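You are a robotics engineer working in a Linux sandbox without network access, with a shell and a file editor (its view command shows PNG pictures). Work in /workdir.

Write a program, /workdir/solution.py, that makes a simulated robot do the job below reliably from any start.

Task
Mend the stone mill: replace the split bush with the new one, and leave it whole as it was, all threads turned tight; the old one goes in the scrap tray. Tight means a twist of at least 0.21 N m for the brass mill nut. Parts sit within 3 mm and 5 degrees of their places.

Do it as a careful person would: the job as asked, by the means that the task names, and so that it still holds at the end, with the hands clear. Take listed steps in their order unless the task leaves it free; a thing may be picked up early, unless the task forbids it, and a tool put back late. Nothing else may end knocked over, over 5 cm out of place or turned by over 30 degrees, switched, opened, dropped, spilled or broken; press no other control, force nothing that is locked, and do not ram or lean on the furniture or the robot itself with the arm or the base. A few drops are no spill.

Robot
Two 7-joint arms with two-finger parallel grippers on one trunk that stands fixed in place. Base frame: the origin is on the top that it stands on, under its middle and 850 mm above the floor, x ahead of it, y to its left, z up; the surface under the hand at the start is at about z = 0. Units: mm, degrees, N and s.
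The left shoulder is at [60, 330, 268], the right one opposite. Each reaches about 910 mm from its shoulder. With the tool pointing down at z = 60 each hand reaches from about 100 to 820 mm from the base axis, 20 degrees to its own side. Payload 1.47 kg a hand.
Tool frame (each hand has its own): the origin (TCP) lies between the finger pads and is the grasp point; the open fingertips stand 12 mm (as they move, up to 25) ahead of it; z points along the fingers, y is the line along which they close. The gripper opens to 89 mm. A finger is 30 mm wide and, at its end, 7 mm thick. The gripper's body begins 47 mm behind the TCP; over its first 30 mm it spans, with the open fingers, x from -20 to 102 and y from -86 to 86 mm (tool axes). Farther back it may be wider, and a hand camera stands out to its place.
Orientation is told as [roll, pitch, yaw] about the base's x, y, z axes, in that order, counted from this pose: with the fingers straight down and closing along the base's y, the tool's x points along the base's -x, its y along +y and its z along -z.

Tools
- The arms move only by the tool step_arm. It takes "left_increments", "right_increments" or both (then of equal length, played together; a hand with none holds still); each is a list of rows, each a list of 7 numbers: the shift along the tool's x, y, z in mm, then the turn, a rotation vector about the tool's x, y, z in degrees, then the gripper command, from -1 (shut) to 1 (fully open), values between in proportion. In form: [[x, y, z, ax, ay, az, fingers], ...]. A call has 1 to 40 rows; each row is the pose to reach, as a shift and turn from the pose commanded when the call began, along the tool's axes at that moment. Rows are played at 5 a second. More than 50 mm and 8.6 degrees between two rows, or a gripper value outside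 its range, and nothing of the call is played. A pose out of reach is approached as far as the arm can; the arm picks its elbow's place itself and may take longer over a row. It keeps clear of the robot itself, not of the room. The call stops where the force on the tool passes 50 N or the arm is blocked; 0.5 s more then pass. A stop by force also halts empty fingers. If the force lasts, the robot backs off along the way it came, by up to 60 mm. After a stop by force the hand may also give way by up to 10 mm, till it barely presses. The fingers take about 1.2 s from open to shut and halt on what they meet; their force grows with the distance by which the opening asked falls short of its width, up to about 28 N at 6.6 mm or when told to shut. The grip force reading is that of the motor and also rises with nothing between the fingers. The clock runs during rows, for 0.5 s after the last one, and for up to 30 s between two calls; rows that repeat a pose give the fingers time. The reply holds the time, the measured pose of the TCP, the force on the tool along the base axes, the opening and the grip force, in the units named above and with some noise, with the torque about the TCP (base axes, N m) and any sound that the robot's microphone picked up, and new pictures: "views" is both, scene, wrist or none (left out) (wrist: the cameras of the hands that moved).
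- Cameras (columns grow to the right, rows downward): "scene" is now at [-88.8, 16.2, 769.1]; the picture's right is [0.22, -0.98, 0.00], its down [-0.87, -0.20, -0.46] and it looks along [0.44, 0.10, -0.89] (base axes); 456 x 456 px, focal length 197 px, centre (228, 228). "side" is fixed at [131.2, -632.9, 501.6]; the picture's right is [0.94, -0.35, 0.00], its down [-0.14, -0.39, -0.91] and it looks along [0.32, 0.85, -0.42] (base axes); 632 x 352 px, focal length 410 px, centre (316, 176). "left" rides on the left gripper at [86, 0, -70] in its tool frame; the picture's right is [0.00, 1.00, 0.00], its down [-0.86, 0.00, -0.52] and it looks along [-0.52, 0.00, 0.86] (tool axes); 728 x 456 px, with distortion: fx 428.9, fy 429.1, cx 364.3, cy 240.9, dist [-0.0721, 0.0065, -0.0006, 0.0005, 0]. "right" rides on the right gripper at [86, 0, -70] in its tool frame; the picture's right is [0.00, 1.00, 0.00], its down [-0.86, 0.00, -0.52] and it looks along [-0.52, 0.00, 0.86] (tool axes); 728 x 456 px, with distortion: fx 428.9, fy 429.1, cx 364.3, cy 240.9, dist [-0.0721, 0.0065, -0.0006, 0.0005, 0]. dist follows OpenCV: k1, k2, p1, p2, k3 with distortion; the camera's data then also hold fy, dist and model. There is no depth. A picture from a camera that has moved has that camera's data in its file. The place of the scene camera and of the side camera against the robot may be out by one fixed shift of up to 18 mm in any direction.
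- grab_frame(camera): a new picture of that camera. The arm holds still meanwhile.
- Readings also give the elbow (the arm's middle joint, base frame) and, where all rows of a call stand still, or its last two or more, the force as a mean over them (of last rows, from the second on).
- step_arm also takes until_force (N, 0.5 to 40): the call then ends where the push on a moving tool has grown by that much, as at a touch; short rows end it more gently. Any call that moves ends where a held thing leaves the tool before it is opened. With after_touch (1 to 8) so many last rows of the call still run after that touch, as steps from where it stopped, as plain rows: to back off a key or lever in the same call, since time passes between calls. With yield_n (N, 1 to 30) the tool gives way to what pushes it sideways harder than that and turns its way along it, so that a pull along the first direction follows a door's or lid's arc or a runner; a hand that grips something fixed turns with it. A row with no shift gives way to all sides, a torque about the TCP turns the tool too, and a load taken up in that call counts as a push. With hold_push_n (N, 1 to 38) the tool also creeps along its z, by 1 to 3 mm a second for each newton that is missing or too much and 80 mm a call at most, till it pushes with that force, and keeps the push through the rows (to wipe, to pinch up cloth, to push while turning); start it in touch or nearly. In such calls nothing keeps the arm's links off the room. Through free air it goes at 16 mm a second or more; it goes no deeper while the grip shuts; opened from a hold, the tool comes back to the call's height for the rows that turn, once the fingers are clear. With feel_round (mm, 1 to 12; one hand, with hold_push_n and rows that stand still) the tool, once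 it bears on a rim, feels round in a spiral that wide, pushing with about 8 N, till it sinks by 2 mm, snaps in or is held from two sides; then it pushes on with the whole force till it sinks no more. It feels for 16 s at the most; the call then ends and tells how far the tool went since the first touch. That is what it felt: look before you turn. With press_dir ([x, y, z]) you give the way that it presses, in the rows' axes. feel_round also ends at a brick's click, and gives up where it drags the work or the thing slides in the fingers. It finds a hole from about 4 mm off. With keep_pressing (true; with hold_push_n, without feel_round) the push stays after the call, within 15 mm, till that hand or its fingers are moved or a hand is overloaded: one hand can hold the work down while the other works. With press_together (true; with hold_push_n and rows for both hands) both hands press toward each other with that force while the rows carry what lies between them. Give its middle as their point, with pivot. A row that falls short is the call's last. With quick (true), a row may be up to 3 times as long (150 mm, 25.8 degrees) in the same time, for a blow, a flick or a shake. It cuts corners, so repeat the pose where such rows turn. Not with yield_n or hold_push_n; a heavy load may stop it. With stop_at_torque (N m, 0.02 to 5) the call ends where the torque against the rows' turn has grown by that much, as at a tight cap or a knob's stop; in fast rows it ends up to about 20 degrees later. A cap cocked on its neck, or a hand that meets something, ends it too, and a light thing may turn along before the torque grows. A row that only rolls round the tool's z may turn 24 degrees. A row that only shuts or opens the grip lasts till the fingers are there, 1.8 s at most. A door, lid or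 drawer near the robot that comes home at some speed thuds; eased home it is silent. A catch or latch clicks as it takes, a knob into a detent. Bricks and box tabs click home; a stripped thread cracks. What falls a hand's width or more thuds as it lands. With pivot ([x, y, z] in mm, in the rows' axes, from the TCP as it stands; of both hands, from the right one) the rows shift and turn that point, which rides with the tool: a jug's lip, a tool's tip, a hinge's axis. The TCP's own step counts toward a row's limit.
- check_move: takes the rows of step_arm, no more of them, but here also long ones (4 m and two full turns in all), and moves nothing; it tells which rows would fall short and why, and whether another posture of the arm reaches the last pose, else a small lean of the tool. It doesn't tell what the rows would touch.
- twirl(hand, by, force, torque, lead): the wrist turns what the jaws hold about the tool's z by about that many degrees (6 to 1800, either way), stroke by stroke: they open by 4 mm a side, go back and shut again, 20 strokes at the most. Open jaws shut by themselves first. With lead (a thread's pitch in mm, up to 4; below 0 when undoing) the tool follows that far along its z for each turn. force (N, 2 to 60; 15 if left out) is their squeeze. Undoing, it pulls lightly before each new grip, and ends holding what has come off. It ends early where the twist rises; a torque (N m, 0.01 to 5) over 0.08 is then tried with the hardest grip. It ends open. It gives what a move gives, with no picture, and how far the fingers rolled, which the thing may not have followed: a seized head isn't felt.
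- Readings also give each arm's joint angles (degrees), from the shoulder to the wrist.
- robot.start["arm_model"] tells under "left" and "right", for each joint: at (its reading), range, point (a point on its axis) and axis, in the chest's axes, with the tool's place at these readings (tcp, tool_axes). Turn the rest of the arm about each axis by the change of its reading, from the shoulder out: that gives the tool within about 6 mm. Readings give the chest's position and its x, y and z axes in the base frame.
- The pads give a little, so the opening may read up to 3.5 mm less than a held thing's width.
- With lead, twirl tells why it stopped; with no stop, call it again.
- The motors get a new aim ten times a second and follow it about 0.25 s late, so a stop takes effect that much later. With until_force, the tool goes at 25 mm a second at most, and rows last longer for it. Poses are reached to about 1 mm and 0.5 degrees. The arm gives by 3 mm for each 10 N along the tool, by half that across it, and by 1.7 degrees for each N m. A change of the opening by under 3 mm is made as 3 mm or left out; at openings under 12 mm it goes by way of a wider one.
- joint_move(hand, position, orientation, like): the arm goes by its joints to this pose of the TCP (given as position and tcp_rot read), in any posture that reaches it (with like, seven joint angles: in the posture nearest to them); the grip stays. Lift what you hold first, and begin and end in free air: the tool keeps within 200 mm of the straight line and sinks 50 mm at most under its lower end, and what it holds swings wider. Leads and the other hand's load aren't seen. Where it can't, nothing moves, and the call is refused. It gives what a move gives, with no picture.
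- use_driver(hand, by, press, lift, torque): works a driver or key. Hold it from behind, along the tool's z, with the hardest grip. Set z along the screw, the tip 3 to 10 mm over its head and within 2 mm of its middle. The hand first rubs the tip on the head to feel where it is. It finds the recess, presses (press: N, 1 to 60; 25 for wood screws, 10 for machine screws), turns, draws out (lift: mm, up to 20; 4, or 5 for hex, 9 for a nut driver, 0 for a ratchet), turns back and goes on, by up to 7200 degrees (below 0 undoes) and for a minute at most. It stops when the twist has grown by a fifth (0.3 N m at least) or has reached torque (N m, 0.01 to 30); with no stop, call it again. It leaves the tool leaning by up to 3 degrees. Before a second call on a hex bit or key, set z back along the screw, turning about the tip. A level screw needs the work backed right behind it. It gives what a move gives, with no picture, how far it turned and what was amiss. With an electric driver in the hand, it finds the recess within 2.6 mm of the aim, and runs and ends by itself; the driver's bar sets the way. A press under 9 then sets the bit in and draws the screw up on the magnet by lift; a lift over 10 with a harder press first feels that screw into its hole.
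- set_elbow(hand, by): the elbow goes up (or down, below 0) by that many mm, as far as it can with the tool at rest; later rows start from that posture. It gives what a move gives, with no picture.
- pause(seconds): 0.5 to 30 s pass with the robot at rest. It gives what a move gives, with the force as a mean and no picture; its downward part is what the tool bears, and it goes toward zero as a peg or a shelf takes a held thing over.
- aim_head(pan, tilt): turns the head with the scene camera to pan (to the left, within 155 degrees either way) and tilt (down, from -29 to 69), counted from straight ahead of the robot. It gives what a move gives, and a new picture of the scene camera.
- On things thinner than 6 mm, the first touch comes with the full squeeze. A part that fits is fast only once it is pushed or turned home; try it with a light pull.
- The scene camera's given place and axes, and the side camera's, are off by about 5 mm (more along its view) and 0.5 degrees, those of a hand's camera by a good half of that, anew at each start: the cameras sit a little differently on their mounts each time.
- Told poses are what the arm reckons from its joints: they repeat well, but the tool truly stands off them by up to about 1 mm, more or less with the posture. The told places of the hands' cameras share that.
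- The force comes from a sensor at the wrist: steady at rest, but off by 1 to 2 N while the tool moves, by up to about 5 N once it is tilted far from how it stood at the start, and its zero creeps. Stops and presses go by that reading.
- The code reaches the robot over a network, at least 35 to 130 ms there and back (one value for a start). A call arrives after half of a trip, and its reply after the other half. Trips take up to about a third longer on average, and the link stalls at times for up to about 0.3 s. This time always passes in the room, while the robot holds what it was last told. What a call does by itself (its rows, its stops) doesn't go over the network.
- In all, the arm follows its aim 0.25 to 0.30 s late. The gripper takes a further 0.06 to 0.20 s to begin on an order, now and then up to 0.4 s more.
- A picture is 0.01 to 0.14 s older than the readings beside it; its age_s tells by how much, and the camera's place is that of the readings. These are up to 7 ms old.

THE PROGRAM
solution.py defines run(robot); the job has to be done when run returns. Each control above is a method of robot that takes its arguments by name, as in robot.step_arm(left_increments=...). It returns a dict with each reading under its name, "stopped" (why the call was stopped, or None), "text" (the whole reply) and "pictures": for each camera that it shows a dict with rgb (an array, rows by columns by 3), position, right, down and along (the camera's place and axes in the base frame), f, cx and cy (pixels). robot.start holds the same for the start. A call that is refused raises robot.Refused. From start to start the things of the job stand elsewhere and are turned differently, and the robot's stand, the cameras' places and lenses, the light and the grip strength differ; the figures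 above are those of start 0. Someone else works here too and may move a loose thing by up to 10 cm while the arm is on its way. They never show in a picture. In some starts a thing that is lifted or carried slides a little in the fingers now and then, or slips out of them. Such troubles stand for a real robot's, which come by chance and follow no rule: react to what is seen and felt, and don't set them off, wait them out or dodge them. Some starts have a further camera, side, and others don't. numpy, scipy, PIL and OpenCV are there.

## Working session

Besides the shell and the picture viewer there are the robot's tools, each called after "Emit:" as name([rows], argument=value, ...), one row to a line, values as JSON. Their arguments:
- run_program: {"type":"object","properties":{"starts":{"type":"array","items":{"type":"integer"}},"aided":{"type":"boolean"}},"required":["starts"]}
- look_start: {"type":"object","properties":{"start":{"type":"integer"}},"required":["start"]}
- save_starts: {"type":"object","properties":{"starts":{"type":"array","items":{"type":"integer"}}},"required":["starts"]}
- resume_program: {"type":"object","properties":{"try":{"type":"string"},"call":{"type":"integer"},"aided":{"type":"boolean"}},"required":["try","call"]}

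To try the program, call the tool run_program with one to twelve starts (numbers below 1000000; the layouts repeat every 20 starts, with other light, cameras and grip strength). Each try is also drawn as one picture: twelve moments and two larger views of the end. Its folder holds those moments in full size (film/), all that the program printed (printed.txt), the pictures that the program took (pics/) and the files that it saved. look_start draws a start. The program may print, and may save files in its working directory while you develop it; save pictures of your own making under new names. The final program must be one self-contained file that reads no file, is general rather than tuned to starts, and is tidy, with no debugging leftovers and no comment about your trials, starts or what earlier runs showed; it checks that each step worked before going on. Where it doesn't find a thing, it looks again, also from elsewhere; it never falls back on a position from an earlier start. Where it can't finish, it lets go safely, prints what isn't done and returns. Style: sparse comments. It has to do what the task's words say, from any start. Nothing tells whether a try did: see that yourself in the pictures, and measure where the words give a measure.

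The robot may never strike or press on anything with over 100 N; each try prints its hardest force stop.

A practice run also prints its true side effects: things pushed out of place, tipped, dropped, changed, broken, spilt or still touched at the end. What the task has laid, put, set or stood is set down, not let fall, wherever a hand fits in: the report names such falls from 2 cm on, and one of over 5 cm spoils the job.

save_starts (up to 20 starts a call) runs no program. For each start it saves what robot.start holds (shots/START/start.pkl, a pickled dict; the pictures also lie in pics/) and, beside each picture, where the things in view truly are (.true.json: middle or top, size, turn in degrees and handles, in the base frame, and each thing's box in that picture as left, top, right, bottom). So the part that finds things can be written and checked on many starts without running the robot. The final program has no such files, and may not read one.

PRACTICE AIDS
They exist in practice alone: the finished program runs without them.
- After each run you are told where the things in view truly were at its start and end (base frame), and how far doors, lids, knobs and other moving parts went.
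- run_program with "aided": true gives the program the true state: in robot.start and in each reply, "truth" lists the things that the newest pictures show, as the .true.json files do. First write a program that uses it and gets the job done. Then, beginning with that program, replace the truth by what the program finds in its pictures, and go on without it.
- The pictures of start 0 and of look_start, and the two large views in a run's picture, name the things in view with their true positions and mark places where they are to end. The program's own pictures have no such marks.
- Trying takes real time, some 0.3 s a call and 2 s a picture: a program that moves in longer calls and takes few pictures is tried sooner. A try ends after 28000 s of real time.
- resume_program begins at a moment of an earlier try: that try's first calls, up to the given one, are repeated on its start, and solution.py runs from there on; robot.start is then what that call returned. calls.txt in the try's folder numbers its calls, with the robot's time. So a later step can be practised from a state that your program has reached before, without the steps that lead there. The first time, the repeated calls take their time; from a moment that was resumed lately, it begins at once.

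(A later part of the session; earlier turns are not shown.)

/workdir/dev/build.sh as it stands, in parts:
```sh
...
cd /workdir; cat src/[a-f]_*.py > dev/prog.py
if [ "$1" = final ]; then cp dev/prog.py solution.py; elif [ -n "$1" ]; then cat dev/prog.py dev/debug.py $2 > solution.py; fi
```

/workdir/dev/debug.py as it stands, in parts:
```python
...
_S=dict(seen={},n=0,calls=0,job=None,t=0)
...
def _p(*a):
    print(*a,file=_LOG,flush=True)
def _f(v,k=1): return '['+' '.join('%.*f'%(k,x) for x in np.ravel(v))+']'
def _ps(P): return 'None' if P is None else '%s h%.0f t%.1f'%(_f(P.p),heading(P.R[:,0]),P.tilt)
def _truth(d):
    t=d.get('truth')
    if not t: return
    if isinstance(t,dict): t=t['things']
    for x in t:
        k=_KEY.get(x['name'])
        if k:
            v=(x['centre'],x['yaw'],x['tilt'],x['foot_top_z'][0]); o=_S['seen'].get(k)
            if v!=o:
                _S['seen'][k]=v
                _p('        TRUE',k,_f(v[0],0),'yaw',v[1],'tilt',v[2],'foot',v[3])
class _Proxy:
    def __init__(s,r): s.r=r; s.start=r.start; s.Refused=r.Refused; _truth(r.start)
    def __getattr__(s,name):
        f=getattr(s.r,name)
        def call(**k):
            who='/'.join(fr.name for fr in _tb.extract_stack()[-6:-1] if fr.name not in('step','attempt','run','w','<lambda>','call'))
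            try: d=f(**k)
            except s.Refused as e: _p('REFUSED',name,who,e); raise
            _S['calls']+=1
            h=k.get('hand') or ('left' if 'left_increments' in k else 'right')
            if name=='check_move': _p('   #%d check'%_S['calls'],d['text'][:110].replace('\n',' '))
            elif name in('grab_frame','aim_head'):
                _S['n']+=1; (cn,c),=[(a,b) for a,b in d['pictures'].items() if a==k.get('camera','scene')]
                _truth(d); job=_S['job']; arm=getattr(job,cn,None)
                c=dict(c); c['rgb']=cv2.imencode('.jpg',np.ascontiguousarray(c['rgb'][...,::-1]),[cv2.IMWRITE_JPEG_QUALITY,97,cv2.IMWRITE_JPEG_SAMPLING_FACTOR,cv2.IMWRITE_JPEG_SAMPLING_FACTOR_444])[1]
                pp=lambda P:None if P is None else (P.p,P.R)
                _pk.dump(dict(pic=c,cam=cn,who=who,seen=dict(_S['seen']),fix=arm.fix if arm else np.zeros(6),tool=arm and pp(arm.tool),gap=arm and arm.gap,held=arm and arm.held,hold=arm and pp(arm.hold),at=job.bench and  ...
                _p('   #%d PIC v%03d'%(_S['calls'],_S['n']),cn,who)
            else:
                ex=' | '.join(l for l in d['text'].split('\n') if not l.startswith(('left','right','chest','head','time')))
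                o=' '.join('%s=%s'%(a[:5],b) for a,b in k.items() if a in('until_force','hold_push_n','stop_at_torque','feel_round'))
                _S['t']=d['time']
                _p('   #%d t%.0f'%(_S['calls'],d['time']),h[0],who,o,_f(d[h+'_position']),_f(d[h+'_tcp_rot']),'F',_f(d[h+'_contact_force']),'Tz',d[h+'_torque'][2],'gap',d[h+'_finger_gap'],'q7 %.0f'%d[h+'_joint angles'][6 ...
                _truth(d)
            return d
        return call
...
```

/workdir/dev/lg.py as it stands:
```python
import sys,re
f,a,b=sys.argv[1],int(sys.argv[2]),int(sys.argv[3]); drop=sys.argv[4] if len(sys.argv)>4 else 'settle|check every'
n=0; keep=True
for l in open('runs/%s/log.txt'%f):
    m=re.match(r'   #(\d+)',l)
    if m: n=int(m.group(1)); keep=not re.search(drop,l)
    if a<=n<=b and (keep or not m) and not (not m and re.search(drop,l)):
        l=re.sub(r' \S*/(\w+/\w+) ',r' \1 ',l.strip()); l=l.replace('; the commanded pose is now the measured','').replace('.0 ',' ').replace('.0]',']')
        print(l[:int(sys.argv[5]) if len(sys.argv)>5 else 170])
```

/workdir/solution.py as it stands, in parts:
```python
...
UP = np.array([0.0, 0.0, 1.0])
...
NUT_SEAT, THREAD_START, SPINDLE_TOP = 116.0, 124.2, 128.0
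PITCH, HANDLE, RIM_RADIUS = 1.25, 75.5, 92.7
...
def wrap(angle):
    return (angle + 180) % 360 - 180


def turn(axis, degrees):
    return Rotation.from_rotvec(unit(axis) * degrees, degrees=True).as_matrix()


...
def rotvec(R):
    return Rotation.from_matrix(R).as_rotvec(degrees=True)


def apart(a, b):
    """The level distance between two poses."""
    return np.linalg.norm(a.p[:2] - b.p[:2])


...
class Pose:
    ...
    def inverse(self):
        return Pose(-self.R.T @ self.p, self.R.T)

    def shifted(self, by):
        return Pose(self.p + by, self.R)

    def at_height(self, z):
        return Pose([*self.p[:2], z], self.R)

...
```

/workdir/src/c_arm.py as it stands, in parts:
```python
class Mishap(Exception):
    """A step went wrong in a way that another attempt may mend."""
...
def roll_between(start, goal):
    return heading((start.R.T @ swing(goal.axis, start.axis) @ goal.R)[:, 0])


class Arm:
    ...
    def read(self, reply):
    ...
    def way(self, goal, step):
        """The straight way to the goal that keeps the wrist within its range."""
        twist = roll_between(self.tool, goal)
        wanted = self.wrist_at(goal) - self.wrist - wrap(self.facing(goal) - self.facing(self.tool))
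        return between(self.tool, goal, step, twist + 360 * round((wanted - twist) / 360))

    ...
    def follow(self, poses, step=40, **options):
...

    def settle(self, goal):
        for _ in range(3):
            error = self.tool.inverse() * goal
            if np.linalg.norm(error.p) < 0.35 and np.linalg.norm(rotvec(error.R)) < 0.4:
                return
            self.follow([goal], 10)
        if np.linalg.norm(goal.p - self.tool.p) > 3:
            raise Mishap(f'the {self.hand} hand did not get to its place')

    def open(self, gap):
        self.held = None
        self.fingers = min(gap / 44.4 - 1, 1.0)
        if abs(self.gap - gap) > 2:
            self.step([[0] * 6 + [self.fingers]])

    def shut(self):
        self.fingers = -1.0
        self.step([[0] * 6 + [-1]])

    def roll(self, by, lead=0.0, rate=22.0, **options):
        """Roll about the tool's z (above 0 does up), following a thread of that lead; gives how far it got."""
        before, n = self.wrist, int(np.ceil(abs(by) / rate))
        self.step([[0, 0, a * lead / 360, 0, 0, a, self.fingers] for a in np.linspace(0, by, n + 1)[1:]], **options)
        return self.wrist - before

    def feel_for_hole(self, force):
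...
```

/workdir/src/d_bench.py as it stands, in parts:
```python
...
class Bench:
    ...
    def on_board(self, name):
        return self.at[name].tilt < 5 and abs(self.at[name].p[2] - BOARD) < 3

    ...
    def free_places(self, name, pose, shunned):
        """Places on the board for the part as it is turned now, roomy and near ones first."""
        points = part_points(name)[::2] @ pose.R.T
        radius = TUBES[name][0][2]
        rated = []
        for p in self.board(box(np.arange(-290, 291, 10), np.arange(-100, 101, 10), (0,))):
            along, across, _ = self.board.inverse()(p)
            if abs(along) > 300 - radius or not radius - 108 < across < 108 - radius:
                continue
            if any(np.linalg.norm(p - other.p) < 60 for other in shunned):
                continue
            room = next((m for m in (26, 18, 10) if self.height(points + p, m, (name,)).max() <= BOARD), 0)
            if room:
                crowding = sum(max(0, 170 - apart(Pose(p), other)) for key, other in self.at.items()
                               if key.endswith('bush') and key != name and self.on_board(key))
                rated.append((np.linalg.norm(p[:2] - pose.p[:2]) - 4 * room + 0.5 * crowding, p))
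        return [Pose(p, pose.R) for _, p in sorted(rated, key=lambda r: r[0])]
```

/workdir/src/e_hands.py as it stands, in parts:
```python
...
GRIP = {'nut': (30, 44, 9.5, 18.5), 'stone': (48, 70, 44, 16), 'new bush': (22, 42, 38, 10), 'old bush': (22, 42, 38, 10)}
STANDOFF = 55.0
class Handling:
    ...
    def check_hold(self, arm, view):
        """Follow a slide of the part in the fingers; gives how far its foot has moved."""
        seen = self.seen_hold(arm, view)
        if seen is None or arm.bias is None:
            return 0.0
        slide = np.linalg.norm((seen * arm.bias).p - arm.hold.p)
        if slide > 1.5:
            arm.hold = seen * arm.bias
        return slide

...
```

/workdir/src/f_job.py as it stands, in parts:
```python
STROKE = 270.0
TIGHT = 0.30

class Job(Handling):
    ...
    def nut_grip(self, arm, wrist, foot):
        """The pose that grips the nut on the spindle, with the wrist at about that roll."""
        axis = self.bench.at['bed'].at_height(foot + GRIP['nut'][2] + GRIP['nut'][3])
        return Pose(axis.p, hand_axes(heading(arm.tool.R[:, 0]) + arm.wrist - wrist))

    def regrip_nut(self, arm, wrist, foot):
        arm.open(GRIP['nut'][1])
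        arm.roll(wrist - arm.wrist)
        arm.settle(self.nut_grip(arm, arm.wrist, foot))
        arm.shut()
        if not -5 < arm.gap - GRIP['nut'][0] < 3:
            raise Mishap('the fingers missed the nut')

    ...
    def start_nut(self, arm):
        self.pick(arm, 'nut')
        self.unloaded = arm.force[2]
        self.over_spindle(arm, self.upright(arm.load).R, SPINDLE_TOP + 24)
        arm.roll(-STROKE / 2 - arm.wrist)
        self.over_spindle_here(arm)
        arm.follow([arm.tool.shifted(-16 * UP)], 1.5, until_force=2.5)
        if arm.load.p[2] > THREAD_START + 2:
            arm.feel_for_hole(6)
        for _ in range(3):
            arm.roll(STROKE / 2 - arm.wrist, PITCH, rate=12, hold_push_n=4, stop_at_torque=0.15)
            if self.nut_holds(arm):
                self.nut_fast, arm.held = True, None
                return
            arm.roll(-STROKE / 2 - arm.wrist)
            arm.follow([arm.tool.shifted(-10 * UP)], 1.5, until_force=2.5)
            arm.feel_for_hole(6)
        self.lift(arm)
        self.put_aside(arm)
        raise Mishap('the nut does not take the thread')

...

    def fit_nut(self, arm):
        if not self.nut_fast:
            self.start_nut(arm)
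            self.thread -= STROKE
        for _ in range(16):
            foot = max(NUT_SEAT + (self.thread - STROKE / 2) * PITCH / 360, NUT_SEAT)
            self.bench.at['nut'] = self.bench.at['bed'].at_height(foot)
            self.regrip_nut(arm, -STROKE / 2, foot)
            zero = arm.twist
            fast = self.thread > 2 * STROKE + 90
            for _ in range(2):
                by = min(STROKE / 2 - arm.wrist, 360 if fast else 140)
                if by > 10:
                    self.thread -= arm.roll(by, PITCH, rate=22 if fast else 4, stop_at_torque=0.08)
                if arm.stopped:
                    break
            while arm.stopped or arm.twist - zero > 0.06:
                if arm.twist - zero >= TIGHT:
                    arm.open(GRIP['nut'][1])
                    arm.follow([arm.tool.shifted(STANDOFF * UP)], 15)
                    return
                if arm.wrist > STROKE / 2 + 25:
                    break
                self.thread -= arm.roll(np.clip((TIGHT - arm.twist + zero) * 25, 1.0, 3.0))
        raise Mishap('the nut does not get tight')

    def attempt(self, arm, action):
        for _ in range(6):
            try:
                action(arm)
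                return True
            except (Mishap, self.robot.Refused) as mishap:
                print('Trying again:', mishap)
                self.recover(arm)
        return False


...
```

```bash
cd /workdir
python3 - <<'EOF'
s=open('src/c_arm.py').read()
a=s.index("    def settle(self"); b=s.index("    def open(self")
s=s[:a]+'''    def settle(self, goal):
        """Close in on the goal; of a small error half is the arm's scatter, so only half is made up."""
        for _ in range(3):
            error = self.tool.inverse() * goal
            shift, angle = error.p, rotvec(error.R)
            if np.linalg.norm(shift * [1, 1, 0.5]) < 0.55 and np.linalg.norm(angle) < 0.7:
                return
            shift, angle = shift - np.clip(shift, -1, 1) / 2, angle - np.clip(angle, -0.6, 0.6) / 2
            self.follow([self.tool * Pose(shift, turn(angle, np.linalg.norm(angle)))], 10)
        if np.linalg.norm(goal.p - self.tool.p) > 3:
            raise Mishap(f'the {self.hand} hand did not get to its place')

'''+s[b:]
open('src/c_arm.py','w').write(s)
s=open('src/d_bench.py').read()
s=s.replace('''                crowding = sum(max(0, 170 - apart(Pose(p), other)) for key, other in self.at.items()
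                               if key.endswith('bush') and key != name and self.on_board(key))
                rated.append((np.linalg.norm(p[:2] - pose.p[:2]) - 4 * room + 0.5 * crowding, p))''','''                crowding = sum(max(0, 110 - np.linalg.norm((points + p - other.p)[:, :2], axis=1).min())
                               for key, other in self.at.items() if key not in (name, 'bed', 'tray') and other.p[2] < 30)
                rated.append((np.linalg.norm(p[:2] - pose.p[:2]) - 4 * room + crowding, p))''')
open('src/d_bench.py','w').write(s)
s=open('src/e_hands.py').read()
s=s.replace("        if slide > 1.5:\n","        if slide > 1e9:\n")
open('src/e_hands.py','w').write(s)
s=open('src/f_job.py').read()
a=s.index("    def fit_nut(self"); b=s.index("    def attempt(self")
s=s[:a]+'''    def run_nut_down(self, arm):
        """Turn the nut until it bears: briskly, and slowly once little thread is left."""
        for _ in range(16):
            foot = NUT_SEAT + max(self.thread - STROKE / 2, 0) * PITCH / 360
            self.bench.at['nut'] = self.bench.at['bed'].at_height(foot)
            self.regrip_nut(arm, -STROKE / 2, foot)
            brisk = self.thread > 2 * STROKE
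            for _ in range(1 if brisk else 2):
                self.thread -= arm.roll(STROKE if brisk else STROKE / 2, PITCH, 22 if brisk else 4, stop_at_torque=0.08)
                if arm.stopped or arm.twist - self.untwisted > 0.08:
                    return
        raise Mishap('the nut does not come down')

    def tighten(self, arm):
        """Turn in small steps up to the twist wanted; the nut may slip round in the fingers on the way."""
        peak = 0.0
        for _ in range(4):
            self.regrip_nut(arm, min(arm.wrist, 60), NUT_SEAT)
            for _ in range(16):
                arm.roll(np.clip(15 * (TIGHT + 0.03 - arm.twist + self.untwisted), 1, 2.5))
                peak = max(peak, arm.twist - self.untwisted)
                if peak >= TIGHT:
                    return
            if peak >= TIGHT - 0.05:
                return
            if peak < 0.1:
                break
        raise Mishap('the nut does not get tight')

    def fit_nut(self, arm):
        if not self.nut_fast:
            self.start_nut(arm)
        self.run_nut_down(arm)
        self.tighten(arm)
        arm.open(GRIP['nut'][1])
        arm.follow([arm.tool.shifted(STANDOFF * UP)], 15)

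'''+s[b:]
s=s.replace("TIGHT = 0.30","TIGHT = 0.29")
s=s.replace('''        arm.settle(self.nut_grip(arm, arm.wrist, foot))
        arm.shut()''','''        arm.settle(self.nut_grip(arm, arm.wrist, foot))
        self.untwisted = arm.twist
        arm.shut()''')
s=s.replace("        arm.roll(wrist - arm.wrist)\n","        if abs(wrist - arm.wrist) > 3:\n            arm.roll(wrist - arm.wrist)\n")
s=s.replace("                self.nut_fast, arm.held = True, None\n","                self.nut_fast, arm.held = True, None\n                self.thread -= STROKE\n")
open('src/f_job.py','w').write(s)
s=open('src/c_arm.py').read()
s=s.replace('''        before, n = self.wrist, int(np.ceil(abs(by) / rate))
''','''        before, n = self.tool, int(np.ceil(abs(by) / rate))
''').replace("        return self.wrist - before\n","        return by + wrap(roll_between(before, self.tool) - by + np.sign(by) * 150) - np.sign(by) * 150\n")
open('src/c_arm.py','w').write(s)
s=open('dev/debug.py').read()
s=s.replace('''                _truth(d)
            return d''','''                _truth(d); _inhand(d,h)
            return d''').replace("class _Proxy:",'''def _inhand(d,h):
    job=_S['job']; arm=job and getattr(job,h)
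    if arm and arm.held:
        k=arm.held.split()[0]; t=_S['seen'].get(k)
        if t and 'truth' in d:
            R=Rotation.from_euler('xyz',d[h+'_tcp_rot'],degrees=True).as_matrix()@np.diag([-1,1,-1]); c=R.T@(np.array(t[0])-d[h+'_position'])
            o=_S.get('ih')
            if o is None or o[0]!=k: _S['ih']=(k,c)
            elif np.linalg.norm(c-o[1])>2.2: _p('        SLID',k,_f(c-o[1]),'tilt',t[2]); _S['ih']=(k,c)
    elif arm: _S['ih']=None
class _Proxy:''')
open('dev/debug.py','w').write(s)
EOF
dev/build.sh dbg; python3 -c "import ast;ast.parse(open('solution.py').read())"
```

```text
(no output)
```

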